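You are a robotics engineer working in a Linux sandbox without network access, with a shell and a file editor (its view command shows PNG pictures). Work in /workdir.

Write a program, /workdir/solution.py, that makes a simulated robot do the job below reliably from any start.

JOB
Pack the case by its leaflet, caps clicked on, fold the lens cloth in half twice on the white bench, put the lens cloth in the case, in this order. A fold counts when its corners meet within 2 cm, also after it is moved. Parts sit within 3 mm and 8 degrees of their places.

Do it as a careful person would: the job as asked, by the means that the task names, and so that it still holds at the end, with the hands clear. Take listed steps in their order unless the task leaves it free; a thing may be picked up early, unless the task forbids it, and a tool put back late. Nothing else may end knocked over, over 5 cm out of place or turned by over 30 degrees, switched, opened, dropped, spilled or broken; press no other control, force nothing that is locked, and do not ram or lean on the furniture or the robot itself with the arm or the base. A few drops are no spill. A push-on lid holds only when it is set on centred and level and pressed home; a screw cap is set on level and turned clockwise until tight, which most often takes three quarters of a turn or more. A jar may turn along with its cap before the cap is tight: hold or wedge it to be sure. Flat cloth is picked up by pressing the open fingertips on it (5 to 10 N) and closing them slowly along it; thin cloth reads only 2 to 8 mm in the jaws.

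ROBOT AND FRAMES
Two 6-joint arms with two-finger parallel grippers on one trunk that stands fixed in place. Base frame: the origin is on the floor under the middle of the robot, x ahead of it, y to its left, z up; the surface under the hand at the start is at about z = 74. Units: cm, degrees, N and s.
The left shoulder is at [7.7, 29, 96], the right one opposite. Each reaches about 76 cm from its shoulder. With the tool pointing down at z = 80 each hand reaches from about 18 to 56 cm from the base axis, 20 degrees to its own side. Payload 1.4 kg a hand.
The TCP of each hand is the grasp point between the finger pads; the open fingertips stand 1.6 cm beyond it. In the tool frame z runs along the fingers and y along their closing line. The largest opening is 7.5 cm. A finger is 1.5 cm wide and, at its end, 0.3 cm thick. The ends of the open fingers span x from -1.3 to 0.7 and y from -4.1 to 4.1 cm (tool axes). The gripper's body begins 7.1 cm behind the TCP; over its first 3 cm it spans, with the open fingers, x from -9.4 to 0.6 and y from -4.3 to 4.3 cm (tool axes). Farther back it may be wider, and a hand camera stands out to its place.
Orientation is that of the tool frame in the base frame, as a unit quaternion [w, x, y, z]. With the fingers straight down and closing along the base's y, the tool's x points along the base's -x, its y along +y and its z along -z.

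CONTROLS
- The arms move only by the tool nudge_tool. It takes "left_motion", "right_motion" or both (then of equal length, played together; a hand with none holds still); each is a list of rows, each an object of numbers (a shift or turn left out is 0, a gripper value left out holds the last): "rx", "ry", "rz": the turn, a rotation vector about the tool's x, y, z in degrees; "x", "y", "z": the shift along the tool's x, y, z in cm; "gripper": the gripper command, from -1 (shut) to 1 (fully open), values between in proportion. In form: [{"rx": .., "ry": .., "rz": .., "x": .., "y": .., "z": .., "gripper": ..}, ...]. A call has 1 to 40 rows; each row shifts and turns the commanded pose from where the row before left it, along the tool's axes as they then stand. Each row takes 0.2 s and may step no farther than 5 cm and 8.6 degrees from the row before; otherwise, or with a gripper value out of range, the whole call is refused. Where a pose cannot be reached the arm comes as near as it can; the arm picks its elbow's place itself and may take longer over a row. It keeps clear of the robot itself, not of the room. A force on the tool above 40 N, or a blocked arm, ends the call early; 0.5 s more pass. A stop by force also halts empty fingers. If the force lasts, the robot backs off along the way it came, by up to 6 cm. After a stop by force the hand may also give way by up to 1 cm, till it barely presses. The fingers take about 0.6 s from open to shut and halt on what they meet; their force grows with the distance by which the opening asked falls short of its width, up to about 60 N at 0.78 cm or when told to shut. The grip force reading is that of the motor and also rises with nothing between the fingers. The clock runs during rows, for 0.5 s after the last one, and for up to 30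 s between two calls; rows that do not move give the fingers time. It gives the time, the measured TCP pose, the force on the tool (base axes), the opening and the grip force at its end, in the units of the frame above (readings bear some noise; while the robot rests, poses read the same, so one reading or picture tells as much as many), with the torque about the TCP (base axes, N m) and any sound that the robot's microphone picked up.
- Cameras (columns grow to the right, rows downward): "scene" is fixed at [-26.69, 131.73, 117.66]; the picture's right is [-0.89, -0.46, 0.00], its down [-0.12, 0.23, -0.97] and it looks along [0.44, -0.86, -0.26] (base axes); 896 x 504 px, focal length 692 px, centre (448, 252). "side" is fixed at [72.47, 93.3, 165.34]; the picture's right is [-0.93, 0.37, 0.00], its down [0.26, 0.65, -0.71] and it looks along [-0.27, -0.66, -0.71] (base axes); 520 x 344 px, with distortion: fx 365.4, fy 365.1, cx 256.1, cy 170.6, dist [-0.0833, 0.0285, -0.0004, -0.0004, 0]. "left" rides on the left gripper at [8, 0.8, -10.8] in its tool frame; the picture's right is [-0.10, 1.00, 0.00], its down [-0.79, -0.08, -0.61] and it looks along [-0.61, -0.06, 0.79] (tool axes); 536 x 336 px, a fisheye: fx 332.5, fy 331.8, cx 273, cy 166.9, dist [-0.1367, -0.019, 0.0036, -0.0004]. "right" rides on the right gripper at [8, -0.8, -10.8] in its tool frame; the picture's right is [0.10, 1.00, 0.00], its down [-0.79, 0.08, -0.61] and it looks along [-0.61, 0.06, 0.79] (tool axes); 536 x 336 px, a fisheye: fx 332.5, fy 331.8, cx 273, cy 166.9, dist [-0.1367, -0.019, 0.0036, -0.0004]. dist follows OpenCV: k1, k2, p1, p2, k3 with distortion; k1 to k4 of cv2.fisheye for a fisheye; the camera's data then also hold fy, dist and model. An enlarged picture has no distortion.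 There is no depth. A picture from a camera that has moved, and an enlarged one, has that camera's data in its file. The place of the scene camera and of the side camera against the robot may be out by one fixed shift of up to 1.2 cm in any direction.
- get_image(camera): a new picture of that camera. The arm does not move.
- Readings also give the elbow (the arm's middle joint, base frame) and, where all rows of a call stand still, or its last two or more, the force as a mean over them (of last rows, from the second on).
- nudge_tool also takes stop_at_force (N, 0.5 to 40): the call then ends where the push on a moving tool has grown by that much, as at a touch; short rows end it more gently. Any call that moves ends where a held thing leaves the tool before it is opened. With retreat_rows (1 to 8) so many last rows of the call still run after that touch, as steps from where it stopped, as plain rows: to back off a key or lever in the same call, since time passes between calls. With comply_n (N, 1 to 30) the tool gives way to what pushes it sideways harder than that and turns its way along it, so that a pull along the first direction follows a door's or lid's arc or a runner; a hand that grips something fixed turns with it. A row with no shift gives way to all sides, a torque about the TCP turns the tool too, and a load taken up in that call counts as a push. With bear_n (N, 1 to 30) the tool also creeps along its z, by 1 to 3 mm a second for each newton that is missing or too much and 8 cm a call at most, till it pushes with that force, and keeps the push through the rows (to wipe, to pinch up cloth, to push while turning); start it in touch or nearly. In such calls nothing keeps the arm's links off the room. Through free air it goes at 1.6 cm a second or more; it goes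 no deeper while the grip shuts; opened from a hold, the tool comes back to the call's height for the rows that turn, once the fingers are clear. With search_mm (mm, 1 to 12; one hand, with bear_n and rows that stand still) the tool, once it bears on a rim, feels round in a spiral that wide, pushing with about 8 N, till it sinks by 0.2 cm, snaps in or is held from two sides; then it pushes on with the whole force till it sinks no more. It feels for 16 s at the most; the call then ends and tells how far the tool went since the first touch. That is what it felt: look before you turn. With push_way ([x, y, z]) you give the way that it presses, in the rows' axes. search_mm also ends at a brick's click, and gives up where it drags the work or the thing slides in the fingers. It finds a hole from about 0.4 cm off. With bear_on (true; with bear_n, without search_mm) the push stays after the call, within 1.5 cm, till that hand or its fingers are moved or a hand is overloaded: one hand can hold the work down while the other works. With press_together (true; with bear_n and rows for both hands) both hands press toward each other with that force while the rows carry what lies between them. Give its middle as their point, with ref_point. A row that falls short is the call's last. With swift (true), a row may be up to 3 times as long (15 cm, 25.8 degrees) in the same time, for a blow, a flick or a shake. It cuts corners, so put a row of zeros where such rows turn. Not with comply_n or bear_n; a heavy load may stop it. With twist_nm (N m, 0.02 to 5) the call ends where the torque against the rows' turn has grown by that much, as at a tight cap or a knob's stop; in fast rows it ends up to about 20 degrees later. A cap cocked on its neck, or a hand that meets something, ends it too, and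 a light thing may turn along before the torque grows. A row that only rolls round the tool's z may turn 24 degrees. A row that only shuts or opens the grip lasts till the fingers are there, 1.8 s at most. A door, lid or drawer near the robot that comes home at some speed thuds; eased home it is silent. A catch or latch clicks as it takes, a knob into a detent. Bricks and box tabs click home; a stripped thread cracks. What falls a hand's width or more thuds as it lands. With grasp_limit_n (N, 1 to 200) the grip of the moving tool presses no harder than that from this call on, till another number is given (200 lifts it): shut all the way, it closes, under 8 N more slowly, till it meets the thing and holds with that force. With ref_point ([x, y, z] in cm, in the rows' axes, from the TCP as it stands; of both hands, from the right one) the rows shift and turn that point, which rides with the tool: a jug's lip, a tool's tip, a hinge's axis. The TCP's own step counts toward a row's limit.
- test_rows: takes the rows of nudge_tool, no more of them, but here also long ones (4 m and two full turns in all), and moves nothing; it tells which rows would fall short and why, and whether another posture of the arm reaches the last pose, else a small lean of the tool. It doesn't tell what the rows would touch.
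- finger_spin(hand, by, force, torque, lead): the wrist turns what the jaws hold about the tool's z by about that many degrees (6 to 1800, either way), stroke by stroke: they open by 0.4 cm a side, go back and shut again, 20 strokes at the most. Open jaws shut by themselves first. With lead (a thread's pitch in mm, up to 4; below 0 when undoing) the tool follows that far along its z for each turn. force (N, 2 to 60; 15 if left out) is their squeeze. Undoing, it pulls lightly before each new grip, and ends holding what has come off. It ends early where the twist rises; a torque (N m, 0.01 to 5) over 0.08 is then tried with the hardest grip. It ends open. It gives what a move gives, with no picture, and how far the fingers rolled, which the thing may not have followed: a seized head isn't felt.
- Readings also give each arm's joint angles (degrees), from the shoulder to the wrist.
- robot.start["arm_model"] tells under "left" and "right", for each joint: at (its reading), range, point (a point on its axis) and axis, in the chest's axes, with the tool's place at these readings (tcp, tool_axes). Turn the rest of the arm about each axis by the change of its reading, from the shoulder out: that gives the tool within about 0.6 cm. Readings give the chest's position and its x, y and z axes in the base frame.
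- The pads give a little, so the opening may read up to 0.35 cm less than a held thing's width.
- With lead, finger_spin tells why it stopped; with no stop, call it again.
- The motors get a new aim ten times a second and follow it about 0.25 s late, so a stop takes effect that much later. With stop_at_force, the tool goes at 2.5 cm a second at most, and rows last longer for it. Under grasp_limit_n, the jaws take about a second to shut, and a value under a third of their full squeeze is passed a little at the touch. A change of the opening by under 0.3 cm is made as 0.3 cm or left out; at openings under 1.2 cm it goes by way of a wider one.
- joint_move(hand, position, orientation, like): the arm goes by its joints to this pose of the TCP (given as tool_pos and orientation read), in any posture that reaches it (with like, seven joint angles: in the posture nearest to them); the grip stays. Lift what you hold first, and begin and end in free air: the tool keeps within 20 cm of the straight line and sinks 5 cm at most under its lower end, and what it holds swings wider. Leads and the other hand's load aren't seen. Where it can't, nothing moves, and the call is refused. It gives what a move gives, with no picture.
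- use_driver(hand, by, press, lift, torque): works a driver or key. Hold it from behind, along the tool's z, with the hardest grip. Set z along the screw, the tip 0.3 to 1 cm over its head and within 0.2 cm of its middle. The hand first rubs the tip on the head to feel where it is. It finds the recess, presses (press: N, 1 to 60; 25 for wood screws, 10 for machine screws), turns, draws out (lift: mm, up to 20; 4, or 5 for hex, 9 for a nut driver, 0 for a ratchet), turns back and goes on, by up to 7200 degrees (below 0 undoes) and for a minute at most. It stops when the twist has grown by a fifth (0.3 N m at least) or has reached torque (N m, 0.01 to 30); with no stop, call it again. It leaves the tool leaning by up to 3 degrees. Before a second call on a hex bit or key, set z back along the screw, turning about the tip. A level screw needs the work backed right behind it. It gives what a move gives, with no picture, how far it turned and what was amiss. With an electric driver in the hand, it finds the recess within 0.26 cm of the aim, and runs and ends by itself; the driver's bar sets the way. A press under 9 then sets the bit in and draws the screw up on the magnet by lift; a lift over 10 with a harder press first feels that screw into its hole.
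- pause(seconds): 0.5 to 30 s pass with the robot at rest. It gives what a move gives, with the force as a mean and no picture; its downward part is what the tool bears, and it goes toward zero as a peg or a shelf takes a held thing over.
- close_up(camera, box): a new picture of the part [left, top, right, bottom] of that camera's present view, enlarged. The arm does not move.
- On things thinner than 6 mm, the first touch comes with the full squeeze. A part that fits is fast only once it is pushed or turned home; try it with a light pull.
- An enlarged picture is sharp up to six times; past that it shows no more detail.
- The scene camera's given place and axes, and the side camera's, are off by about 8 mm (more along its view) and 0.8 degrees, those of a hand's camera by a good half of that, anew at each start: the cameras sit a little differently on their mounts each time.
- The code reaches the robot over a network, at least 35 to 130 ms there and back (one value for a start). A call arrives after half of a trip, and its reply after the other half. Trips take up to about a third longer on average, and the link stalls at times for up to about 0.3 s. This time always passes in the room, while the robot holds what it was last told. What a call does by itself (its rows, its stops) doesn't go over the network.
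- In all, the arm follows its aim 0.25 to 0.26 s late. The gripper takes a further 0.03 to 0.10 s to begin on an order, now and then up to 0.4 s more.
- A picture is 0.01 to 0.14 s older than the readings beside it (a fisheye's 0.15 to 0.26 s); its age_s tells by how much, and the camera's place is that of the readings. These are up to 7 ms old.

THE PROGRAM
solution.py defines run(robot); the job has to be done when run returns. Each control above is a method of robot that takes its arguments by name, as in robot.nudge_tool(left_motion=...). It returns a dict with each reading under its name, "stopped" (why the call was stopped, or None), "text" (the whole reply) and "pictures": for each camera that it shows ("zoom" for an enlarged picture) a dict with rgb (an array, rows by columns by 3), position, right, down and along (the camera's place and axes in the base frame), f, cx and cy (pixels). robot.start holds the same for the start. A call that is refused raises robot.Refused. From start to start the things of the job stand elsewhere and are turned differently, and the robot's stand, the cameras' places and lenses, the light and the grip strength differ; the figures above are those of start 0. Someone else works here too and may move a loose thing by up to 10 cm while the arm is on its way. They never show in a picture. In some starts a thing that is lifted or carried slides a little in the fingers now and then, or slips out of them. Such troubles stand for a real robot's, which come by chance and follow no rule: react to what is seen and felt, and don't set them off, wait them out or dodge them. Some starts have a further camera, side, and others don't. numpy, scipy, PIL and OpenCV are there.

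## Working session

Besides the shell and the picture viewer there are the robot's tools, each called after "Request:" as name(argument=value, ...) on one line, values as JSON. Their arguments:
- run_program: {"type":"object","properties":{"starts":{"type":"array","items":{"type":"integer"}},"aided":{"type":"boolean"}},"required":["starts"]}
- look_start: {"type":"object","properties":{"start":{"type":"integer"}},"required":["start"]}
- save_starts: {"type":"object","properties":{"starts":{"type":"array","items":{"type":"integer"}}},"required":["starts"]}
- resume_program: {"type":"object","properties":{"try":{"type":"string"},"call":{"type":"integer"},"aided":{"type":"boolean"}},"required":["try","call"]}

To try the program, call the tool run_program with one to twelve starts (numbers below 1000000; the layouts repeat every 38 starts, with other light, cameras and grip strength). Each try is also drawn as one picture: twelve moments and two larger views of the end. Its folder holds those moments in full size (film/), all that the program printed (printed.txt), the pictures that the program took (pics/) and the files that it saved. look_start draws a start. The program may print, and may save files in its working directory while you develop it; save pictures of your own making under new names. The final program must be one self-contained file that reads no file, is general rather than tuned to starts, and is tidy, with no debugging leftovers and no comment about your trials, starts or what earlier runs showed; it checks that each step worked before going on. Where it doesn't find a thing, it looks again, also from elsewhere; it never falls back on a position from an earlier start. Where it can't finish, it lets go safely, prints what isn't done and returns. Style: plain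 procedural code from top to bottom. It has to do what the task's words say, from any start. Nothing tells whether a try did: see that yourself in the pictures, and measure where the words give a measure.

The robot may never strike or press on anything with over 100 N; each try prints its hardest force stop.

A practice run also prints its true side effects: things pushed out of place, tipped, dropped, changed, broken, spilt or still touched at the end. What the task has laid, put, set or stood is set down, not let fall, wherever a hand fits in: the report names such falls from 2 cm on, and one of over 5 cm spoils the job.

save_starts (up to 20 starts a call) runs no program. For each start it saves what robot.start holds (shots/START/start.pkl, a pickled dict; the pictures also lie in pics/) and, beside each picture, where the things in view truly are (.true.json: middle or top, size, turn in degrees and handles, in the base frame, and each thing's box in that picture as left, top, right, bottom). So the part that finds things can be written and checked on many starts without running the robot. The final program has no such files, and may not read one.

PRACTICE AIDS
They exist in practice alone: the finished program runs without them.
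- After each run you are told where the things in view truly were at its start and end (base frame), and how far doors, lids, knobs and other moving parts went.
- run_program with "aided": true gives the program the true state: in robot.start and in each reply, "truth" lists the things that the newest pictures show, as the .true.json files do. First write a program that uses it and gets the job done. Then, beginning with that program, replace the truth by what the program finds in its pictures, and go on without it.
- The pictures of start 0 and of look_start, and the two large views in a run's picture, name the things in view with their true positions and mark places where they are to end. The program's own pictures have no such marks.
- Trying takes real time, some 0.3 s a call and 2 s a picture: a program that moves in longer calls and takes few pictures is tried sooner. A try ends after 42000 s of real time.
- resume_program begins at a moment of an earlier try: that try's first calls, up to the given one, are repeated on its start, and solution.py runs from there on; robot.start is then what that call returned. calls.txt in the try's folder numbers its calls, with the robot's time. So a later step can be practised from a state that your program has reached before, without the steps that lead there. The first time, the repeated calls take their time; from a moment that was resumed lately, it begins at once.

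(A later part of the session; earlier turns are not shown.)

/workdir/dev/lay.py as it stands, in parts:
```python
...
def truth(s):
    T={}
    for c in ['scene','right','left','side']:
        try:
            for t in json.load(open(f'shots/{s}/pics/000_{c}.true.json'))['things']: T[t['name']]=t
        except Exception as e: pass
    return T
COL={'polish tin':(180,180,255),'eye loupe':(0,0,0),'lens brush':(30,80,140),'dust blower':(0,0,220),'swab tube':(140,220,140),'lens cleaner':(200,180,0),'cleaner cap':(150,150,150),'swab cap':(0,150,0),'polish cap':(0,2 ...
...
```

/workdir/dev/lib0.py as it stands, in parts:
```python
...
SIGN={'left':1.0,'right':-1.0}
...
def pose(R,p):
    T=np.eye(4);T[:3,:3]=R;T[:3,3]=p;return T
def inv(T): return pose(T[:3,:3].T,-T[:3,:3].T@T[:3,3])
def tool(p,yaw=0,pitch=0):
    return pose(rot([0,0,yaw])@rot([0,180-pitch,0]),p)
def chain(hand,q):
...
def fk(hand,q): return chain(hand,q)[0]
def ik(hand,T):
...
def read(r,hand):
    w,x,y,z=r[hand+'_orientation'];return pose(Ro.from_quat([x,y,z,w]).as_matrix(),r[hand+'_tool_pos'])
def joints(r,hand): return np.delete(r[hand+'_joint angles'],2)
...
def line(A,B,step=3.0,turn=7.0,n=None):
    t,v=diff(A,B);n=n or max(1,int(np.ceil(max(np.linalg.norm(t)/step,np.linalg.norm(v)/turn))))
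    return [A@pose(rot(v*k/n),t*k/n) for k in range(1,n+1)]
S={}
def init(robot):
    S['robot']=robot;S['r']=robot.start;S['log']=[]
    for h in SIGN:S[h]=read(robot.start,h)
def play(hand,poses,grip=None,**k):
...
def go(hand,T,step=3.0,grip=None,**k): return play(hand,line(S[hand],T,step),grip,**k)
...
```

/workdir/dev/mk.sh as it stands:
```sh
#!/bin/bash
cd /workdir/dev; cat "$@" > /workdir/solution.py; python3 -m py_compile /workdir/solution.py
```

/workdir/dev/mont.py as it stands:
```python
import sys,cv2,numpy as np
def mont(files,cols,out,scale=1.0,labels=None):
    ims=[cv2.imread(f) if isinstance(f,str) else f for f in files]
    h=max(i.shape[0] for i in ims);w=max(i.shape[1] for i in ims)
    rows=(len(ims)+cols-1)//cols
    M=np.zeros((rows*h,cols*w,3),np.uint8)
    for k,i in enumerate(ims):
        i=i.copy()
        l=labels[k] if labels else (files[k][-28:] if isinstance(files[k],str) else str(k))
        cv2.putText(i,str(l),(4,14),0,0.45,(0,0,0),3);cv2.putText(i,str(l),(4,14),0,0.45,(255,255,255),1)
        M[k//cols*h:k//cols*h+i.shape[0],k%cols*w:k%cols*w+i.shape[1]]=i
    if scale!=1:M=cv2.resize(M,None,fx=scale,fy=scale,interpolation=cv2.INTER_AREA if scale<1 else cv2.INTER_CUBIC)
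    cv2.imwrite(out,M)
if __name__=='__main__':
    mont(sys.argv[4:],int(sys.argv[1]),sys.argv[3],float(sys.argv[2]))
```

View /workdir/v/a.png

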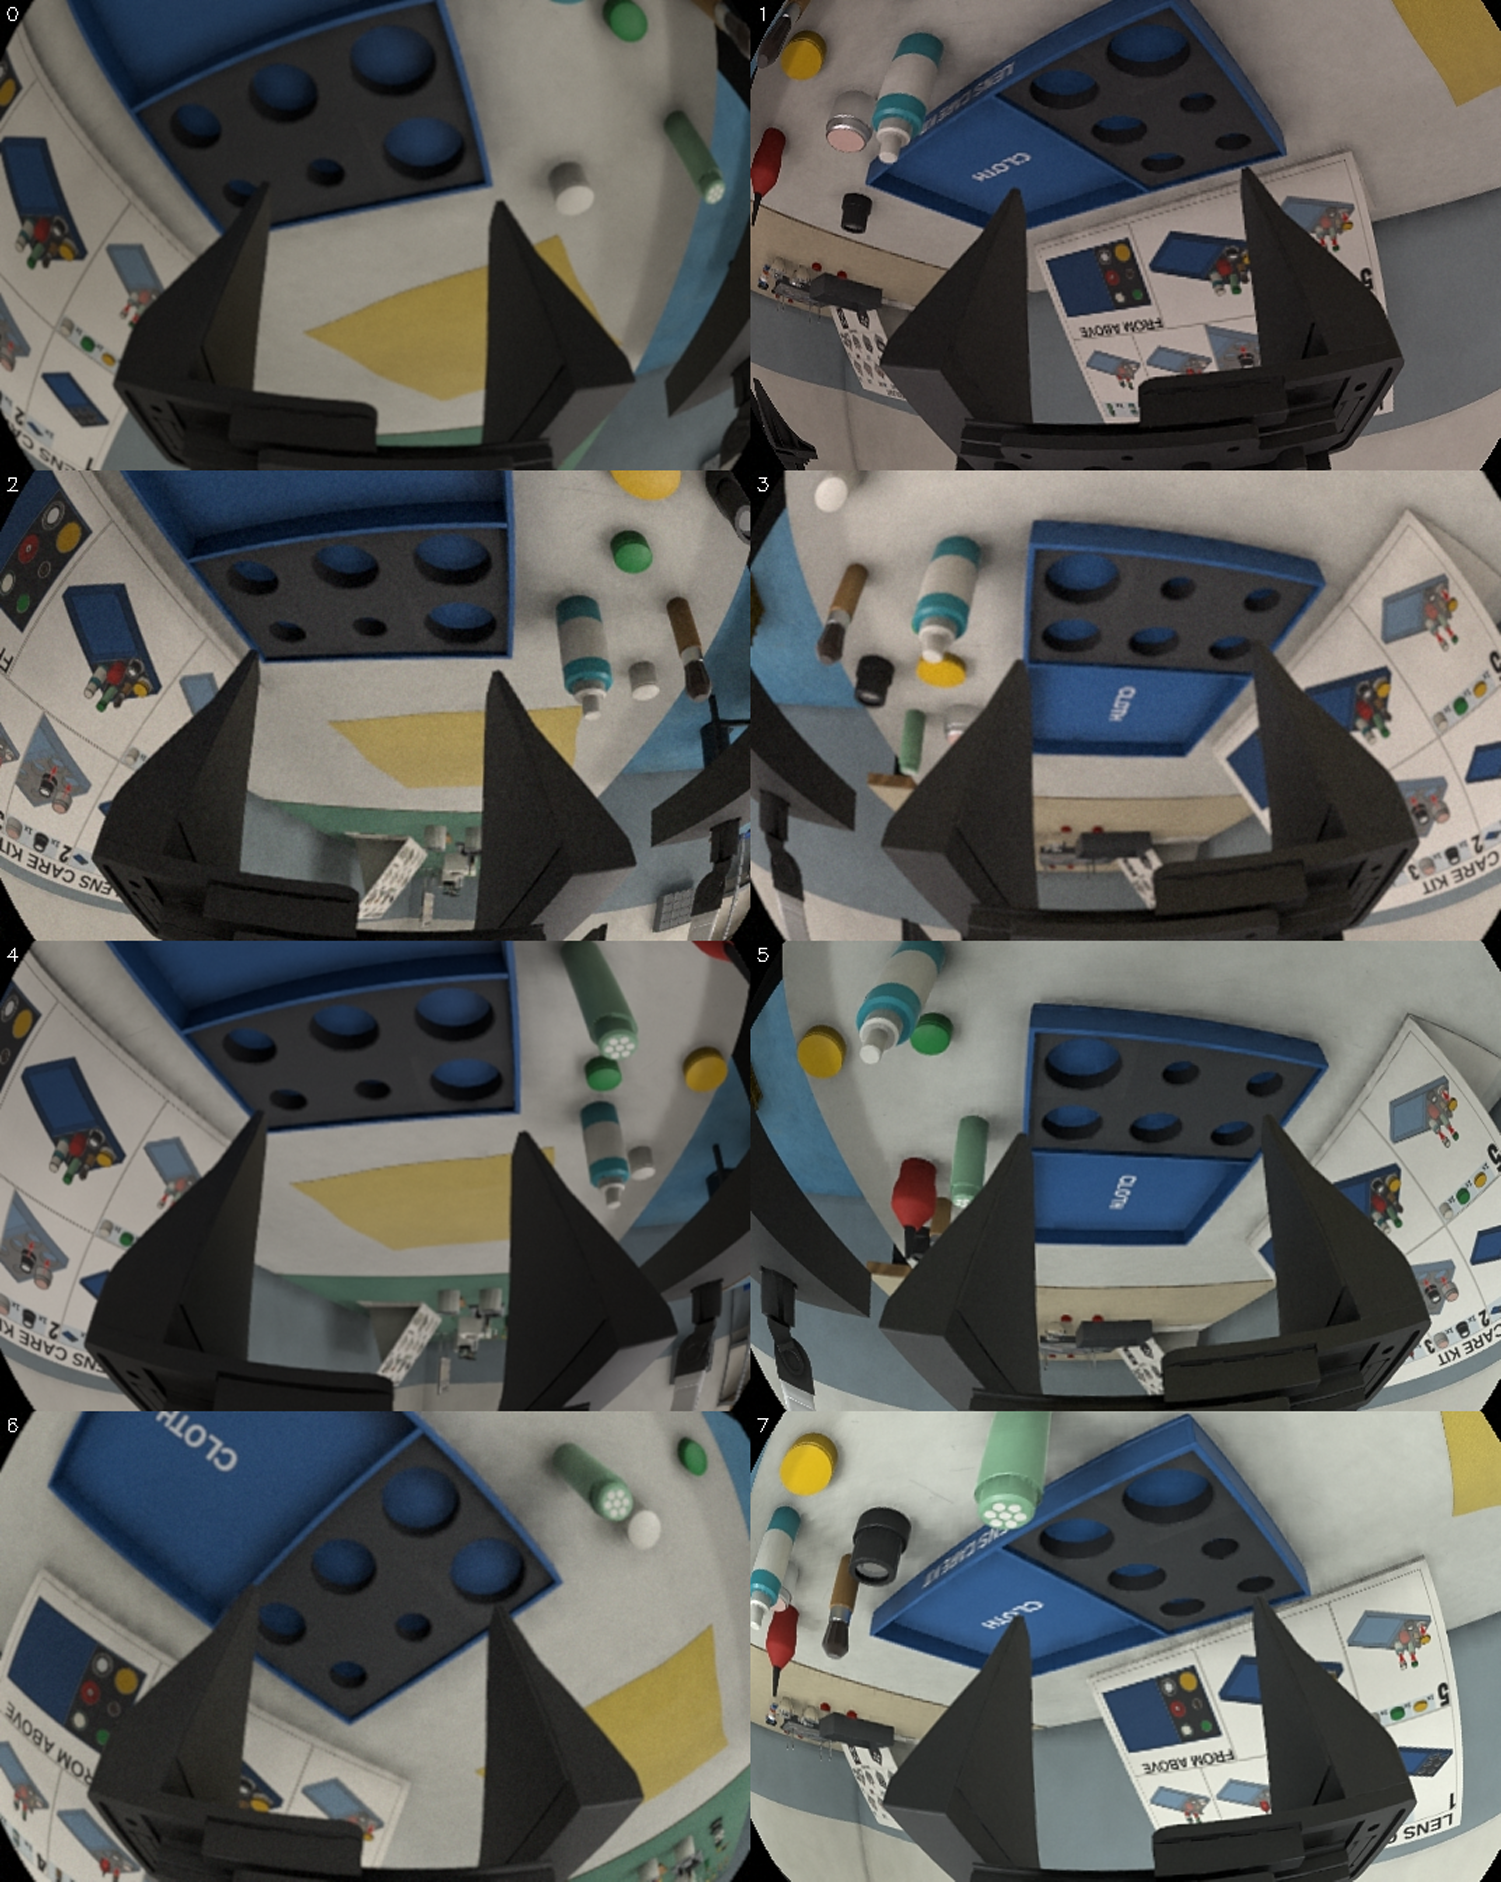

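```bash
cd /workdir/dev; cat > r2.py <<'E'
from lib0 import *
import glob
import matplotlib
E
python3 -c "import matplotlib; print(matplotlib.__version__)"; cat > r2.py <<'E'
from lib0 import *
import glob
for f in sorted(glob.glob('../runs/008_*/d.pkl')):
    D,log,tr=pickle.load(open(f,'rb'))
    for h in SIGN:
        E=[];Tq=[];Q=[];DQ=[];last=None
        for i,(hh,T,r) in enumerate(log):
            if hh!=h: continue
            q=joints(r,h);X,P,A=chain(h,q);e=ik(h,T)-q
            if h+'_mean force' not in r: continue
            F=np.array(r[h+'_mean force']);Mo=np.array(r[h+'_moment'])
            tau=(np.cross(A,X[:3,3]-P)/100)@F+A@Mo
            E.append(e);Tq.append(tau);Q.append(q)
        E=np.array(E);Tq=np.array(Tq)
        k=[np.polyfit(E[:,j],Tq[:,j],1) for j in range(6)]
        print(f[-14:-6],h,'k',np.array(k)[:,0].round(3),'b',np.array(k)[:,1],'res',np.array([np.std(Tq[:,j]-np.polyval(k[j],E[:,j])) for j in range(6)]))
        print('     lo',E.min(0),'hi',E.max(0))
        if 'start4' in f:
            for e,t,q in zip(E,Tq,Q): print('   ',e,t,q.round(0))
E
python3 r2.py
```

```text
8_start2 left k [-1.11  0.67 -1.39  1.9   0.1  -0.29] b [ 0.03  0.44  0.5   0.63 -0.01 -0.03] res [0.24 0.41 1.09 0.76 0.06 0.14]
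     lo [-0.37 -1.25 -1.58 -0.73 -0.53 -0.92] hi [0.37 1.54 0.76 0.85 0.91 0.62]
8_start2 right k [-0.56  0.46 -2.11  1.15  0.03 -0.16] b [ 0.03  0.24 -0.6  -0.44  0.01 -0.01] res [0.17 0.41 0.9  1.06 0.06 0.17]
     lo [-0.32 -1.27 -1.17 -0.58 -0.74 -0.74] hi [0.32 1.11 0.88 1.12 0.6  0.67]
_start21 left k [-0.45  0.56 -0.89  1.15 -0.01 -0.1 ] b [-0.02  0.25  0.19  0.22 -0.01 -0.  ] res [0.26 0.3  1.32 1.02 0.08 0.15]
     lo [-0.31 -1.41 -2.42 -0.56 -0.75 -0.76] hi [0.22 1.84 0.4  1.59 0.69 0.46]
_start21 right k [-0.58  0.38 -1.44  1.01  0.01 -0.12] b [-0.05  0.18 -0.09  0.01 -0.02  0.04] res [0.13 0.36 0.86 0.87 0.07 0.15]
     lo [-0.58 -1.6  -1.67 -0.98 -0.96 -0.74] hi [0.39 2.04 1.07 1.12 0.66 0.42]
8_start3 left k [-0.37  0.67 -2.99  1.95 -0.02 -0.1 ] b [-0.    0.34  0.26  0.38  0.01  0.01] res [0.28 0.38 0.89 0.76 0.09 0.16]
     lo [-0.44 -1.34 -0.8  -1.11 -1.09 -0.74] hi [0.4  1.06 0.94 0.8  0.84 0.72]
8_start3 right k [-0.93  0.53 -1.32  0.8  -0.   -0.4 ] b [-0.19  0.24 -0.02  0.14  0.01 -0.08] res [0.24 0.54 1.29 1.22 0.09 0.14]
     lo [-0.49 -1.29 -2.03 -0.68 -0.91 -0.55] hi [0.22 1.53 0.61 1.27 0.7  0.35]
8_start4 left k [-0.38  0.42 -1.99  0.92 -0.04 -0.15] b [ 0.11  0.32 -0.08  0.31 -0.02 -0.02] res [0.26 0.32 0.62 0.91 0.09 0.12]
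     lo [-0.12 -1.32 -1.68 -0.98 -0.88 -0.82] hi [0.31 1.61 0.73 1.56 0.66 0.31]
    [ 0.23  0.93 -0.62 -0.75  0.46 -0.29] [-0.23  0.55  1.66  1.25  0.06 -0.08] [ 45.  32.  88.  30. 100.  18.]
    [-0.07  0.77 -0.42  0.41 -0.27 -0.44] [ 0.47  0.81  1.92  1.47 -0.1   0.24] [ 32.  40.  71.  47.  75. -35.]
    [ 0.26  1.61 -1.68  1.56  0.31  0.16] [-0.04  1.44  2.54  2.3   0.01 -0.03] [37. 55. 44. 59. 89. -2.]
    [ 0.31 -1.16  0.73 -0.98  0.56  0.27] [ 0.4  -0.24 -1.31 -1.03 -0.16  0.09] [ 54.  37.  82.  36. 112.  38.]
    [-0.07  0.89 -0.57  0.94 -0.88 -0.35] [-0.25  0.78  1.88  1.41  0.1  -0.1 ] [ 48.  43.  72.  38. 108.  32.]
    [ 0.02  0.94 -0.43  0.46  0.31  0.28] [-0.07  0.02  0.47  0.5  -0.   -0.16] [ 56.  47.  62.  53. 114.  52.]
    [-0.1  -1.32  0.01 -0.41 -0.59 -0.69] [ 0.18  0.3  -0.51 -0.68 -0.02  0.08] [47. 44. 68. 46. 99. 18.]
    [-0.11  1.33 -1.34  1.2  -0.48 -0.82] [ 0.65  0.93  2.01  1.63 -0.15  0.3 ] [ 29.  48.  61.  53.  68. -51.]
    [ 0.23 -0.93  0.35 -0.5   0.66  0.24] [-0.09 -0.14 -1.03 -0.77 -0.03 -0.04] [ 49.  34.  90.  23. 100.  15.]
    [ 0.05  0.85 -0.62  0.87 -0.52 -0.56] [ 0.15  0.91  1.97  1.46 -0.01  0.1 ] [ 37.  42.  71.  37.  84. -12.]
    [-0.12 -0.84 -0.01  0.98 -0.6  -0.62] [-0.23  0.06 -1.04 -1.    0.2  -0.18] [ 25.  39.  80.  38.  62. -49.]
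    [ 0.18  1.08 -0.93  0.95  0.45  0.31] [-0.09  0.92  1.8   1.54 -0.01 -0.08] [41. 48. 54. 54. 90.  0.]
    [-0.08 -1.01  0.56 -0.74 -0.59 -0.3 ] [ 0.21 -0.49 -1.73 -1.27 -0.09 -0.01] [ 36.  32.  87.  32.  82. -14.]
    [ 0.23  0.81 -0.39 -0.54  0.35  0.29] [ 0.06  0.22  0.91  0.76 -0.04 -0.04] [47. 33. 87. 28. 95.  9.]
8_start4 right k [-0.38  0.39 -1.29  0.89 -0.01 -0.23] b [-0.04  0.38  0.61  0.39 -0.02  0.01] res [0.17 0.43 0.98 0.77 0.08 0.13]
     lo [-0.48 -1.11 -1.23 -0.68 -1.02 -0.56] hi [0.14 1.16 0.75 1.21 0.54 0.57]
    [ 0.11  0.46 -0.19 -0.45 -0.65 -0.33] [-0.21  0.61  1.69  1.34  0.12  0.22] [ 22.  38.  77.  55.  81. -42.]
    [ 0.09  0.54 -0.18  0.66  0.54  0.56] [ 0.01  0.87  1.71  1.49  0.02 -0.25] [25. 50. 50. 76. 94. 46.]
    [-0.4   0.02  0.75 -0.07 -0.86 -0.56] [ 0.16  1.06  1.71  1.5  -0.07  0.11] [ 22.  53.  41.  80.  90. -10.]
    [ 0.14 -1.11  0.58 -0.53  0.51  0.57] [ 0.31 -0.46 -1.63 -1.21 -0.13  0.12] [ 30.  34.  86.  42. 111.  46.]
    [-0.32  0.6  -0.26  0.41 -0.65 -0.49] [ 0.28  0.74  1.77  1.33 -0.08  0.22] [ 20.  38.  76.  56.  78. -54.]
    [-0.14 -0.91  0.5  -0.59 -0.73 -0.18] [-0.25 -0.42 -1.62 -1.22  0.09 -0.17] [  9.  32.  88.  48.  66. -60.]
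    [ 0.01  0.44 -0.32  0.53  0.33 -0.54] [ 0.06  0.64  1.58  1.21 -0.08  0.24] [ 13.  37.  72.  65.  73. -71.]
    [ 0.05 -0.63 -0.13  0.49  0.33  0.39] [-0.21  0.33 -0.03 -0.23  0.04 -0.01] [ 32.  24.  99.  40. 106.  41.]
    [-0.48  1.16 -1.23  1.21 -1.    0.33] [ 0.19  0.73  1.71  1.33 -0.05 -0.19] [23. 44. 66. 61. 99. 43.]
    [-0.41 -0.22 -0.36  0.53 -1.02 -0.46] [ 0.01  1.    1.48  0.94 -0.03  0.17] [ 22.  44.  62.  67.  89. -19.]
    [-0.13 -1.    0.25 -0.37  0.2   0.15] [-0.17  0.1  -0.45 -0.51  0.04 -0.02] [28. 34. 74. 63. 94. 21.]
    [-0.37  0.47  0.48 -0.68  0.05  0.45] [ 0.18 -0.49 -0.09  0.23 -0.14 -0.  ] [25. 37. 78. 54. 98. 37.]
    [-0.02  0.72 -0.48  0.78  0.15  0.33] [-0.25  0.54  1.41  1.21  0.05 -0.22] [ 34.  44.  64.  57. 109.  52.]
    [-0.34  0.51 -0.48  0.72 -0.7  -0.41] [ 0.06  0.81  1.68  1.32  0.01 -0.05] [27. 44. 62. 65. 95. 25.]
    [-0.32  0.44 -0.77  0.93 -0.6  -0.52] [ 0.13  0.16  0.58  0.27 -0.08  0.06] [-37.   3.  98.  79.  91.  -6.]Traceback (most recent call last):
  File "<string>", line 1, in <module>
    import matplotlib; print(matplotlib.__version__)
    ^^^^^^^^^^^^^^^^^
ModuleNotFoundError: No module named 'matplotlib'
```

```bash
cd /workdir/dev; python3 - <<'E'
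from lib0 import *
from mont import mont
ims=[]
for s in range(0,38):
    st=pickle.load(open(f'../shots/{s}/start.pkl','rb'))
    for h in SIGN:
        p=st['pictures'][h];C=pose(np.array([p['right'],p['down'],p['along']]).T,p['position'])
        G=inv(read(st,h))@C
        if s<6: print(s,h,G[:3,3],G[:3,2],p['f'],p['fy'],p['cx'],p['cy'],np.array(p['dist']).round(3).tolist())
        if s<4: ims.append(p['rgb'][...,::-1].copy())
mont(ims,2,'../v/a.png',1.2)
E
```

```text
0 left [  7.8    0.83 -10.8 ] [-0.61 -0.06  0.79] 332.5 331.8 273.0 166.9 [-0.137, -0.019, 0.004, -0.0]
0 right [  8.01  -0.93 -10.81] [-0.61  0.06  0.79] 332.5 331.8 273.0 166.9 [-0.137, -0.019, 0.004, -0.0]
1 left [  7.79   0.83 -10.82] [-0.61 -0.06  0.79] 332.5 331.8 273.0 166.9 [-0.137, -0.019, 0.004, -0.0]
1 right [  7.99  -0.91 -10.83] [-0.61  0.06  0.79] 332.5 331.8 273.0 166.9 [-0.137, -0.019, 0.004, -0.0]
2 left [  7.85   0.81 -10.78] [-0.61 -0.06  0.79] 332.5 331.8 273.0 166.9 [-0.137, -0.019, 0.004, -0.0]
2 right [  7.99  -0.93 -10.82] [-0.61  0.06  0.79] 332.5 331.8 273.0 166.9 [-0.137, -0.019, 0.004, -0.0]
3 left [  7.82   0.81 -10.78] [-0.61 -0.06  0.79] 332.5 331.8 273.0 166.9 [-0.137, -0.019, 0.004, -0.0]
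3 right [  7.99  -0.92 -10.82] [-0.61  0.06  0.79] 332.5 331.8 273.0 166.9 [-0.137, -0.019, 0.004, -0.0]
4 left [  7.85   0.82 -10.78] [-0.61 -0.06  0.79] 332.5 331.8 273.0 166.9 [-0.137, -0.019, 0.004, -0.0]
4 right [  7.98  -0.91 -10.85] [-0.61  0.06  0.79] 332.5 331.8 273.0 166.9 [-0.137, -0.019, 0.004, -0.0]
5 left [  7.8    0.85 -10.79] [-0.61 -0.06  0.79] 332.5 331.8 273.0 166.9 [-0.137, -0.019, 0.004, -0.0]
5 right [  8.02  -0.92 -10.81] [-0.61  0.06  0.79] 332.5 331.8 273.0 166.9 [-0.137, -0.019, 0.004, -0.0]
```

```bash
cd /workdir/dev; cat > e5.py <<'E'
import os
def qgo(h,q,n=1,still=0):
    T=fk(h,q);return play(h,line(S[h],T,n=n)+[T]*still)
def run(robot):
    init(robot);print(os.getcwd());h='right';L=[]
    for base in (tool([42,-25,90],10,10),tool([62,-15,92],20,45)):
        go(h,base);q0=ik(h,base)
        for j in range(6):
            for a in (.3,.6,.9,1.2,1.5,1.8,2.1,2.4,2.1,1.8,1.5,1.2,.9,.6,.3,0,-.3,-.6,-.9,-1.2,-.6,0):
                q=q0.copy();q[j]+=a;r=qgo(h,q)
                L.append((j,a,q0,joints(r,h),read(r,h),r[h+'_wrist_force'],r[h+'_moment'],r['time_s']))
    pickle.dump(L,open('d.pkl','wb'))
E
./mk.sh lib0.py e5.py
```

```text
(no output)
```

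Request:
run_program(starts=[4,3])

```text
start 4: the program ran to its end; ended at 216 s after 266 calls; force stops 0; side effects: none; picture: runs/010_start4/film.png
truly, at the start (base frame, cm): polish tin middle [31.2, -34.3, 75.6], turned -82.0 degrees; eye loupe middle [37.9, -22.4, 75.8], turned -93.0 degrees; lens brush middle [37.7, -28.2, 77.8], turned 51.0 degrees; dust blower middle [34.0, -43.2, 78.6], turned 106.0 degrees; swab tube middle [38.0, -8.8, 77.5], turned -84.0 degrees; lens cleaner middle [29.7, -26.4, 78.1], turned -116.0 degrees; cleaner cap middle [36.3, -3.0, 75.3], turned 171.0 degrees; swab cap middle [28.4, -4.0, 74.7], turned -64.0 degrees; polish cap middle [29.4, -19.3, 74.6], turned -78.0 degrees; lens cloth middle [47.6, 25.7, 74.0], its own corners [[33.2, 40.5, 74.1], [32.8, 12.4, 74.1], [61.1, 11.4, 74.1], [61.6, 39.5, 74.1]], 100% lying open; white bench top [59.0, -1.5, 74.0], turned -90.0 degrees; case top [53.0, -25.9, 74.5], turned -90.0 degrees; blue case middle [53.0, -19.5, 75.2], turned -90.0 degrees
truly, at the end (base frame, cm): polish tin middle [31.2, -34.3, 75.6], turned -82.0 degrees; eye loupe middle [37.9, -22.4, 75.8], turned -93.0 degrees; lens brush middle [37.7, -28.2, 77.8], turned 51.0 degrees; dust blower middle [34.0, -43.2, 78.6], turned 106.0 degrees; swab tube middle [38.0, -8.8, 77.5], turned -84.0 degrees; lens cleaner middle [29.7, -26.4, 78.1], turned -116.0 degrees; cleaner cap middle [36.3, -3.0, 75.3], turned 171.0 degrees; swab cap middle [28.4, -4.0, 74.7], turned -64.0 degrees; polish cap middle [29.4, -19.3, 74.6], turned -78.0 degrees; lens cloth middle [47.6, 25.7, 74.0], its own corners [[33.2, 40.5, 74.1], [32.8, 12.4, 74.1], [61.1, 11.4, 74.1], [61.6, 39.5, 74.1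]], 100% lying open; white bench top [59.0, -1.5, 74.0], turned -90.0 degrees; case top [53.0, -25.9, 74.5], turned -90.0 degrees; blue case middle [53.0, -19.5, 75.2], turned -90.0 degrees; leaflet middle [78.7, -11.6, 87.3], turned -82.0 degrees
/workdir/runs/010_start4

start 3: the program ran to its end; ended at 204 s after 266 calls; force stops 0; side effects: none; picture: runs/010_start3/film.png
truly, at the start (base frame, cm): polish tin middle [36.9, -25.2, 75.6], turned 74.0 degrees; eye loupe middle [28.5, -16.0, 75.8], turned 165.0 degrees; lens brush middle [30.0, -2.8, 77.8], turned -88.0 degrees; dust blower middle [41.2, -35.3, 78.6], turned -59.0 degrees; swab tube middle [30.7, -26.0, 77.5], turned 82.0 degrees; lens cleaner middle [38.5, -1.5, 78.1], turned 165.0 degrees; cleaner cap middle [30.7, 6.8, 75.3], turned -12.0 degrees; swab cap middle [35.6, -8.3, 74.7], turned -61.0 degrees; polish cap middle [35.6, -15.6, 74.6], turned 8.0 degrees; lens cloth middle [47.3, 30.1, 74.0], its own corners [[30.4, 42.0, 74.1], [35.3, 14.3, 74.1], [63.3, 18.6, 74.1], [58.5, 46.3, 74.1]], 100% lying open; white bench top [59.0, 3.5, 74.0], turned -90.0 degrees; case top [53.0, -20.9, 74.5], turned -90.0 degrees; blue case middle [53.0, -14.5, 75.2], turned -90.0 degrees; leaflet middle [76.4, -11.3, 87.3], turned -90.0 degrees
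truly, at the end (base frame, cm): polish tin middle [36.9, -25.2, 75.6], turned 74.0 degrees; eye loupe middle [28.5, -16.0, 75.8], turned 165.0 degrees; lens brush middle [30.0, -2.8, 77.8], turned -88.0 degrees; dust blower middle [41.2, -35.3, 78.6], turned -59.0 degrees; swab tube middle [30.7, -26.0, 77.5], turned 82.0 degrees; lens cleaner middle [38.5, -1.5, 78.1], turned 165.0 degrees; cleaner cap middle [30.7, 6.8, 75.3], turned -12.0 degrees; swab cap middle [35.6, -8.3, 74.7], turned -61.0 degrees; polish cap middle [35.6, -15.6, 74.6], turned 8.0 degrees; lens cloth middle [47.3, 30.1, 74.0], its own corners [[30.4, 42.0, 74.1], [35.3, 14.3, 74.1], [63.3, 18.6, 74.1], [58.5, 46.3, 74.1]], 100% lying open; white bench top [59.0, 3.5, 74.0], turned -90.0 degrees; case top [53.0, -20.9, 74.5], turned -90.0 degrees; leaflet middle [76.4, -11.3, 87.3], turned -90.0 degrees; blue case middle [53.0, -14.5, 75.2], turned -90.0 degrees
/workdir/runs/010_start3
```

```bash
cd /workdir/dev; python3 - <<'E'
from lib0 import *
np.set_printoptions(linewidth=200)
for s in (4,3):
    L=pickle.load(open(f'../runs/010_start{s}/d.pkl','rb'))
    print(' a ',np.array([l[1] for l in L[:22]]))
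    for b in range(12):
        B=L[b*22:b*22+22];j=B[0][0]
        dq=np.array([ik('right',l[4])-l[2] for l in B]);dj=np.array([l[3]-l[2] for l in B])
        tau=[]
        for l in B:
            X,P,A=chain('right',l[3]);tau.append(((np.cross(A,X[:3,3]-P)/100)@l[5]+A@l[6])[j])
        print(s,j,dj[:,j].round(1),'others',np.ptp(dj,axis=0).round(1),'ik-j',(dq-dj).mean(0))
        if s==4: print('   tau',np.array(tau).round(1))
E
```

```text
 a  [ 0.3  0.6  0.9  1.2  1.5  1.8  2.1  2.4  2.1  1.8  1.5  1.2  0.9  0.6  0.3  0.  -0.3 -0.6 -0.9 -1.2 -0.6  0. ]
4 0 [ 0.4  0.4  0.7  1.1  1.4  1.7  2.   2.3  2.1  1.9  1.9  1.6  1.3  1.   0.5  0.2 -0.1 -0.5 -0.6 -1.  -0.7 -0.2] others [3.3 0.3 0.7 0.1 0.1 0.4] ik-j [-0.01 -0.03  0.02 -0.02 -0.02 -0.01]
   tau [-0.1 -0.2 -0.4 -0.2 -0.1 -0.1  0.1 -0.2 -0.2 -0.  -0.   0.2  0.2  0.2  0.2  0.1  0.3  0.1  0.1  0.3 -0.1 -0.3]
4 1 [-0.4 -0.1  0.2  0.4  0.7  1.2  1.5  1.8  1.8  1.8  1.8  1.7  1.7  1.7  1.5  1.2  0.8  0.5  0.1 -0.2 -0.1 -0.1] others [0.2 2.2 0.4 0.2 0.2 0. ] ik-j [-0.01  0.    0.01  0.   -0.02  0.04]
   tau [-1.   0.1  1.1 -0.3  0.3  0.3  0.6  0.6  0.5  0.6  0.1 -0.1  0.1  0.5 -0.2  0.1 -0.2 -0.1 -0.3 -0.8  0.2 -0.1]
4 2 [ 0.1  0.1  0.4  0.8  1.   1.3  1.4  2.   2.   2.   1.8  1.7  1.1  0.9  0.7  0.4 -0.1 -0.6 -0.9 -1.2 -1.  -0.4] others [0.2 0.  3.2 0.1 0.1 0.2] ik-j [ 0.02  0.03 -0.02  0.01  0.02  0.02]
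   tau [-1.1 -0.1 -1.3 -0.6 -0.6 -0.7 -0.8 -1.4  0.7  1.8  2.   0.9  1.2  1.8  1.1  1.5  1.8 -0.7 -0.2 -0.3  0.1 -0.8]
4 3 [ 0.   0.   0.3  1.   1.   1.   1.4  1.4  1.5  1.5  1.4  1.3  1.3  1.   1.   0.7  0.5  0.5 -0.4 -0.4 -0.4 -0.1] others [0.3 0.  0.2 1.9 0.1 0. ] ik-j [ 0.01  0.02 -0.01  0.01  0.01  0.01]
   tau [-0.2 -0.6 -0.5  1.  -0.5 -0.6 -0.8 -0.6  0.4  0.8  0.2  0.1 -0.6 -0.2  0.5  0.6 -0.3  1.  -0.1  0.4  0.5 -0.2]
4 4 [ 0.   0.   0.3  0.9  0.9  1.4  1.4  1.9  1.9  1.8  1.8  1.8  1.5  1.   1.   0.6  0.2  0.2 -0.3 -0.3 -0.3 -0.1] others [0.2 0.  0.  0.2 2.2 0. ] ik-j [ 0.01  0.02  0.01 -0.01 -0.01  0.01]
   tau [ 0.   0.  -0.1 -0.1 -0.2 -0.1 -0.1  0.1 -0.1  0.  -0.1  0.1  0.2  0.1 -0.   0.2  0.2  0.1  0.3  0.2 -0.   0. ]
4 5 [ 0.1  0.1  0.3  0.9  0.9  1.6  1.6  2.1  2.1  2.1  1.9  1.7  1.1  1.2  0.6  0.6  0.1  0.1 -0.4 -0.4 -0.4 -0.3] others [0.2 0.  0.  0.1 0.1 2.5] ik-j [ 0.01 -0.01  0.03 -0.03  0.05  0.02]
   tau [-0.  -0.1 -0.  -0.  -0.  -0.  -0.1 -0.  -0.  -0.   0.   0.   0.1  0.1  0.1  0.1  0.1  0.1  0.   0.   0.1 -0. ]
4 0 [ 0.2  0.5  0.7  1.   1.3  1.6  2.   2.3  2.1  2.   1.8  1.4  1.1  0.8  0.6  0.4  0.1 -0.2 -0.6 -1.  -0.7 -0.1] others [3.3 0.2 0.2 0.8 0.4 0.3] ik-j [ 0.   -0.02 -0.   -0.   -0.01 -0.01]
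   tau [ 0.1 -0.2 -0.1  0.  -0.4 -0.2 -0.1 -0.5  0.3  0.4  0.2  0.3  0.4  0.4 -0.2  0.2  0.4  0.7  0.5  0.1 -0.7 -0.3]
4 1 [-0.4 -0.4  0.2  0.3  0.6  0.7  1.3  1.5  1.5  1.5  1.4  1.5  1.4  1.4  1.4  1.4  1.3  0.8  0.8  0.2  0.2  0.3] others [0.2 1.9 0.6 0.5 0.2 0.2] ik-j [ 0.01 -0.01  0.02 -0.03 -0.   -0.01]
   tau [-0.6 -0.9 -0.2 -0.7 -0.5 -1.2 -0.  -0.2  0.2  1.  -0.9  0.5  0.7 -0.7  0.5  0.3  0.3  0.1  0.9 -0.1  0.5  1. ]
4 2 [-0.   0.2  0.4  0.7  1.   1.4  2.   2.1  2.1  1.9  1.6  1.5  1.3  0.9  0.8 -0.  -0.  -0.4 -0.5 -0.7 -0.7  0.1] others [0.1 0.2 2.8 0.5 0.1 0.1] ik-j [ 0.02 -0.01  0.    0.01  0.04  0.01]
   tau [-1.   0.8 -1.3  0.  -2.1 -1.1  1.4 -0.5  0.9  0.3  3.   1.   1.6  1.2  1.5  2.4  0.8  1.7  0.3  0.9  1.8  2.8]
4 3 [ 0.3  0.3  0.3  0.5  1.2  1.2  2.2  2.2  2.2  2.   2.   1.9  1.4  1.3  0.8  0.9  0.4 -0.2 -0.2 -0.7 -0.6  0.1] others [0.2 0.1 0.5 2.9 0.1 0. ] ik-j [ 0.01  0.02 -0.01  0.01  0.02 -0.01]
   tau [-0.7  0.2 -1.   0.   0.1 -0.5 -0.5 -0.5  0.2 -1.   0.6  0.8  0.8 -0.4 -0.7  0.9  1.3 -0.3  0.2 -1.5 -0.6 -0.7]
4 4 [ 0.2  0.5  0.6  1.1  1.2  1.7  1.7  2.4  2.3  2.3  1.7  1.8  1.4  1.4  1.1  0.8  0.5  0.2 -0.1 -0.5 -0.4 -0. ] others [0.3 0.1 0.1 0.2 2.9 0.1] ik-j [-0.    0.03 -0.01 -0.03 -0.01 -0.01]
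   tau [-0.1 -0.  -0.1  0.2 -0.1  0.1 -0.  -0.1  0.1  0.  -0.  -0.1 -0.1  0.1 -0.   0.2  0.2  0.1  0.   0.  -0.   0. ]
4 5 [-0.   0.2  0.2  0.6  1.   1.   1.9  1.9  1.9  1.8  1.8  1.8  1.4  1.   0.5  0.5  0.3 -0.  -0.3 -0.6 -0.6 -0.2] others [0.2 0.1 0.1 0.3 0.2 2.5] ik-j [-0.01  0.03 -0.02  0.04  0.    0.02]
   tau [-0.  -0.1 -0.  -0.  -0.1 -0.1 -0.  -0.1 -0.  -0.  -0.   0.   0.1  0.1  0.   0.   0.   0.1  0.   0.1 -0.  -0. ]
 a  [ 0.3  0.6  0.9  1.2  1.5  1.8  2.1  2.4  2.1  1.8  1.5  1.2  0.9  0.6  0.3  0.  -0.3 -0.6 -0.9 -1.2 -0.6  0. ]
3 0 [ 0.4  0.5  0.8  1.   1.4  1.5  1.9  2.1  2.   1.8  1.7  1.5  1.3  0.9  0.7  0.3  0.  -0.4 -0.6 -0.9 -0.6 -0.2] others [3.  0.2 0.4 0.6 0.2 0.3] ik-j [ 0.    0.01 -0.01 -0.01 -0.01 -0.02]
3 1 [-0.4 -0.4  0.1  0.2  0.7  0.8  1.6  1.6  1.7  1.6  1.6  1.6  1.6  1.6  1.1  1.1  0.7  0.3  0.2 -0.3 -0.3 -0.3] others [0.1 2.1 0.2 0.2 0.2 0.1] ik-j [-0.02  0.01 -0.01  0.01 -0.    0.01]
3 2 [ 0.1  0.4  0.9  0.8  1.3  1.8  1.8  2.3  2.3  2.   2.   1.7  1.6  1.3  0.7  0.7  0.1  0.1 -0.3 -1.  -1.  -0.6] others [0.2 0.1 3.3 0.2 0.1 0.1] ik-j [ 0.01 -0.03  0.01 -0.01  0.01  0.04]
3 3 [ 0.   0.4  0.3  0.6  0.6  1.6  1.6  2.   2.1  1.9  1.9  1.6  1.2  0.9  0.8  0.7  0.2  0.1  0.2 -0.5 -0.5 -0.5] others [0.2 0.1 0.1 2.6 0.1 0.1] ik-j [-0.    0.01 -0.02  0.01  0.    0.01]
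3 4 [ 0.   0.4  0.3  0.4  1.   1.   1.5  1.5  1.5  1.4  1.4  1.2  1.3  1.2  0.8  0.4  0.4  0.  -0.4 -0.7 -0.5 -0.3] others [0.2 0.1 0.1 0.4 2.2 0.2] ik-j [ 0.    0.   -0.06  0.05 -0.01 -0.02]
3 5 [ 0.2  0.2  0.4  0.7  0.7  1.4  1.4  2.   2.   1.9  1.8  1.9  1.2  1.2  0.7  0.7  0.1  0.1 -0.3 -0.3 -0.2 -0.3] others [0.3 0.1 0.  0.2 0.2 2.3] ik-j [ 0.   -0.   -0.07  0.01  0.03  0.02]
3 0 [-0.   0.5  0.7  1.   1.4  1.6  2.   2.4  2.2  2.1  1.9  1.6  1.3  1.   0.8  0.4  0.1 -0.1 -0.6 -0.9 -0.7 -0.1] others [3.3 0.2 0.2 0.6 0.2 0.4] ik-j [ 0.    0.01 -0.05  0.04 -0.    0.  ]
3 1 [-0.7 -0.6  0.1  0.1  0.5  0.7  1.2  1.6  1.5  1.5  1.4  1.4  1.5  1.4  1.4  1.4  1.   0.7  0.4 -0.2 -0.1 -0.1] others [0.1 2.3 0.2 0.4 0.2 0. ] ik-j [-0.01  0.02 -0.02  0.01  0.01  0.02]
3 2 [ 0.5  0.6  0.7  1.   1.3  1.9  1.8  2.2  2.1  2.   1.9  1.2  0.9  0.4  0.3 -0.  -0.  -0.  -0.2 -1.  -0.7 -0. ] others [0.  0.2 3.2 0.8 0.1 0. ] ik-j [ 0.01 -0.   -0.    0.01  0.01  0.01]
3 3 [ 0.2  0.1  0.1  0.8  0.8  1.3  1.3  1.8  2.1  2.1  2.   1.4  1.4  0.9  0.9  0.3  0.3 -0.1 -0.  -0.4 -0.5 -0.3] others [0.1 0.1 0.2 2.6 0.2 0.1] ik-j [ 0.   -0.03  0.05 -0.04 -0.    0.02]
3 4 [ 0.2  0.2  0.7  0.7  1.1  1.2  1.4  1.7  1.7  1.6  1.6  1.5  1.3  1.3  1.   1.   0.2  0.3 -0.6 -0.8 -0.7 -0.3] others [0.2 0.1 0.1 0.3 2.5 0.1] ik-j [ 0.01  0.02 -0.   -0.01 -0.02 -0.03]
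3 5 [ 0.2  0.2  0.5  0.8  1.2  1.2  1.5  1.8  1.8  1.8  1.7  1.7  1.4  1.1  0.9  0.6  0.3  0.1 -0.2 -0.7 -0.7 -0.1] others [0.1 0.  0.  0.1 0.2 2.5] ik-j [-0.01  0.    0.01 -0.03 -0.02 -0.  ]
```

```bash
cd /workdir; python3 - <<'E'
import sys;sys.path.insert(0,'dev')
from lay import *
for s in (0,1,6,15,28,30,32,13):
    T=truth(s);b=T['white bench'];c=T['blue case']['centre']
    print(s,b['top'],b['size'],c,min((round(t['centre'][0]-t['size'][0]/2,1),n) for n,t in T.items() if n in COL))
sz={}
for s in range(38):
    for n,t in truth(s).items(): sz.setdefault(n,set()).add(tuple(t['size']) if n!='lens cloth' else tuple(np.round(t['size'])))
for n in sz: print(n,len(sz[n]),list(sz[n])[:4])
print(truth(0)['polish tin'])
from lib0 import *
for s in (2,3,21,4):
    D,log,tr=pickle.load(open(f'runs/008_start{s}/d.pkl','rb'))
    for h in SIGN:
        o=[]
        for d in D:
            if d[0]!=h: continue
            rgb=d[3]['rgb'].astype(float);lo,hi=rgb.min(2),rgb.max(2);ok=(lo>0.6*hi)&(hi>40);ok&=hi>=np.percentile(hi[ok],60)
            o.append((int(np.median(rgb[ok],0)[1]),int(rgb[240:250,130:140,1].mean())))
        print(s,h,np.median(rgb[ok],0),o)
E
sed -n 1,400p runs/009_start4/calls.txt | cut -c1-150 | head -30
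```

```text
0 [64.0, 3.5, 74.0] [119.0, 68.0] [58.0, -14.5, 75.2] (31.6, 'polish cap')
1 [64.0, 8.5, 74.0] [119.0, 68.0] [58.0, -9.5, 75.2] (28.6, 'polish cap')
6 [69.0, 3.5, 74.0] [119.0, 68.0] [63.0, -14.5, 75.2] (37.4, 'eye loupe')
15 [64.0, -1.5, 74.0] [119.0, 68.0] [58.0, -19.5, 75.2] (28.4, 'polish cap')
28 [54.0, -6.5, 74.0] [119.0, 68.0] [48.0, -24.5, 75.2] (19.4, 'cleaner cap')
30 [59.0, -6.5, 74.0] [119.0, 68.0] [53.0, -24.5, 75.2] (23.2, 'swab tube')
32 [69.0, 3.5, 74.0] [119.0, 68.0] [63.0, -14.5, 75.2] (34.2, 'swab tube')
13 [64.0, 8.5, 74.0] [119.0, 68.0] [58.0, -9.5, 75.2] (29.4, 'cleaner cap')
1 1.4 s nudge_tool
2 1.5 s close_up
3 1.6 s close_up
4 1.7 s close_up
5 1.8 s close_up
6 1.9 s close_up
7 2.0 s close_up
8 2.1 s close_up
9 2.2 s close_up
10 2.3 s close_up
11 2.5 s close_up
12 2.5 s close_up
13 2.7 s close_up
14 2.8 s close_up
15 3.9 s joint_move
16 4.7 s nudge_tool
17 4.8 s get_image
18 4.9 s close_up
19 5.0 s close_up
20 5.8 s joint_move
21 6.6 s nudge_tool
22 7.8 s joint_move
23 8.6 s nudge_tool
24 8.6 s get_image
25 8.7 s close_up
26 8.8 s close_up
27 9.6 s joint_move
28 10.4 s nudge_toolTraceback (most recent call last):
  File "<stdin>", line 8, in <module>
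KeyError: 'size'
```

```bash
cd /workdir; python3 dev/mont.py 3 1.0 v/a.png runs/009_start4/pics/01{7,8,9}_*.png runs/009_start4/pics/02{5,6,7}_*.png
```

```text
(no output)
```

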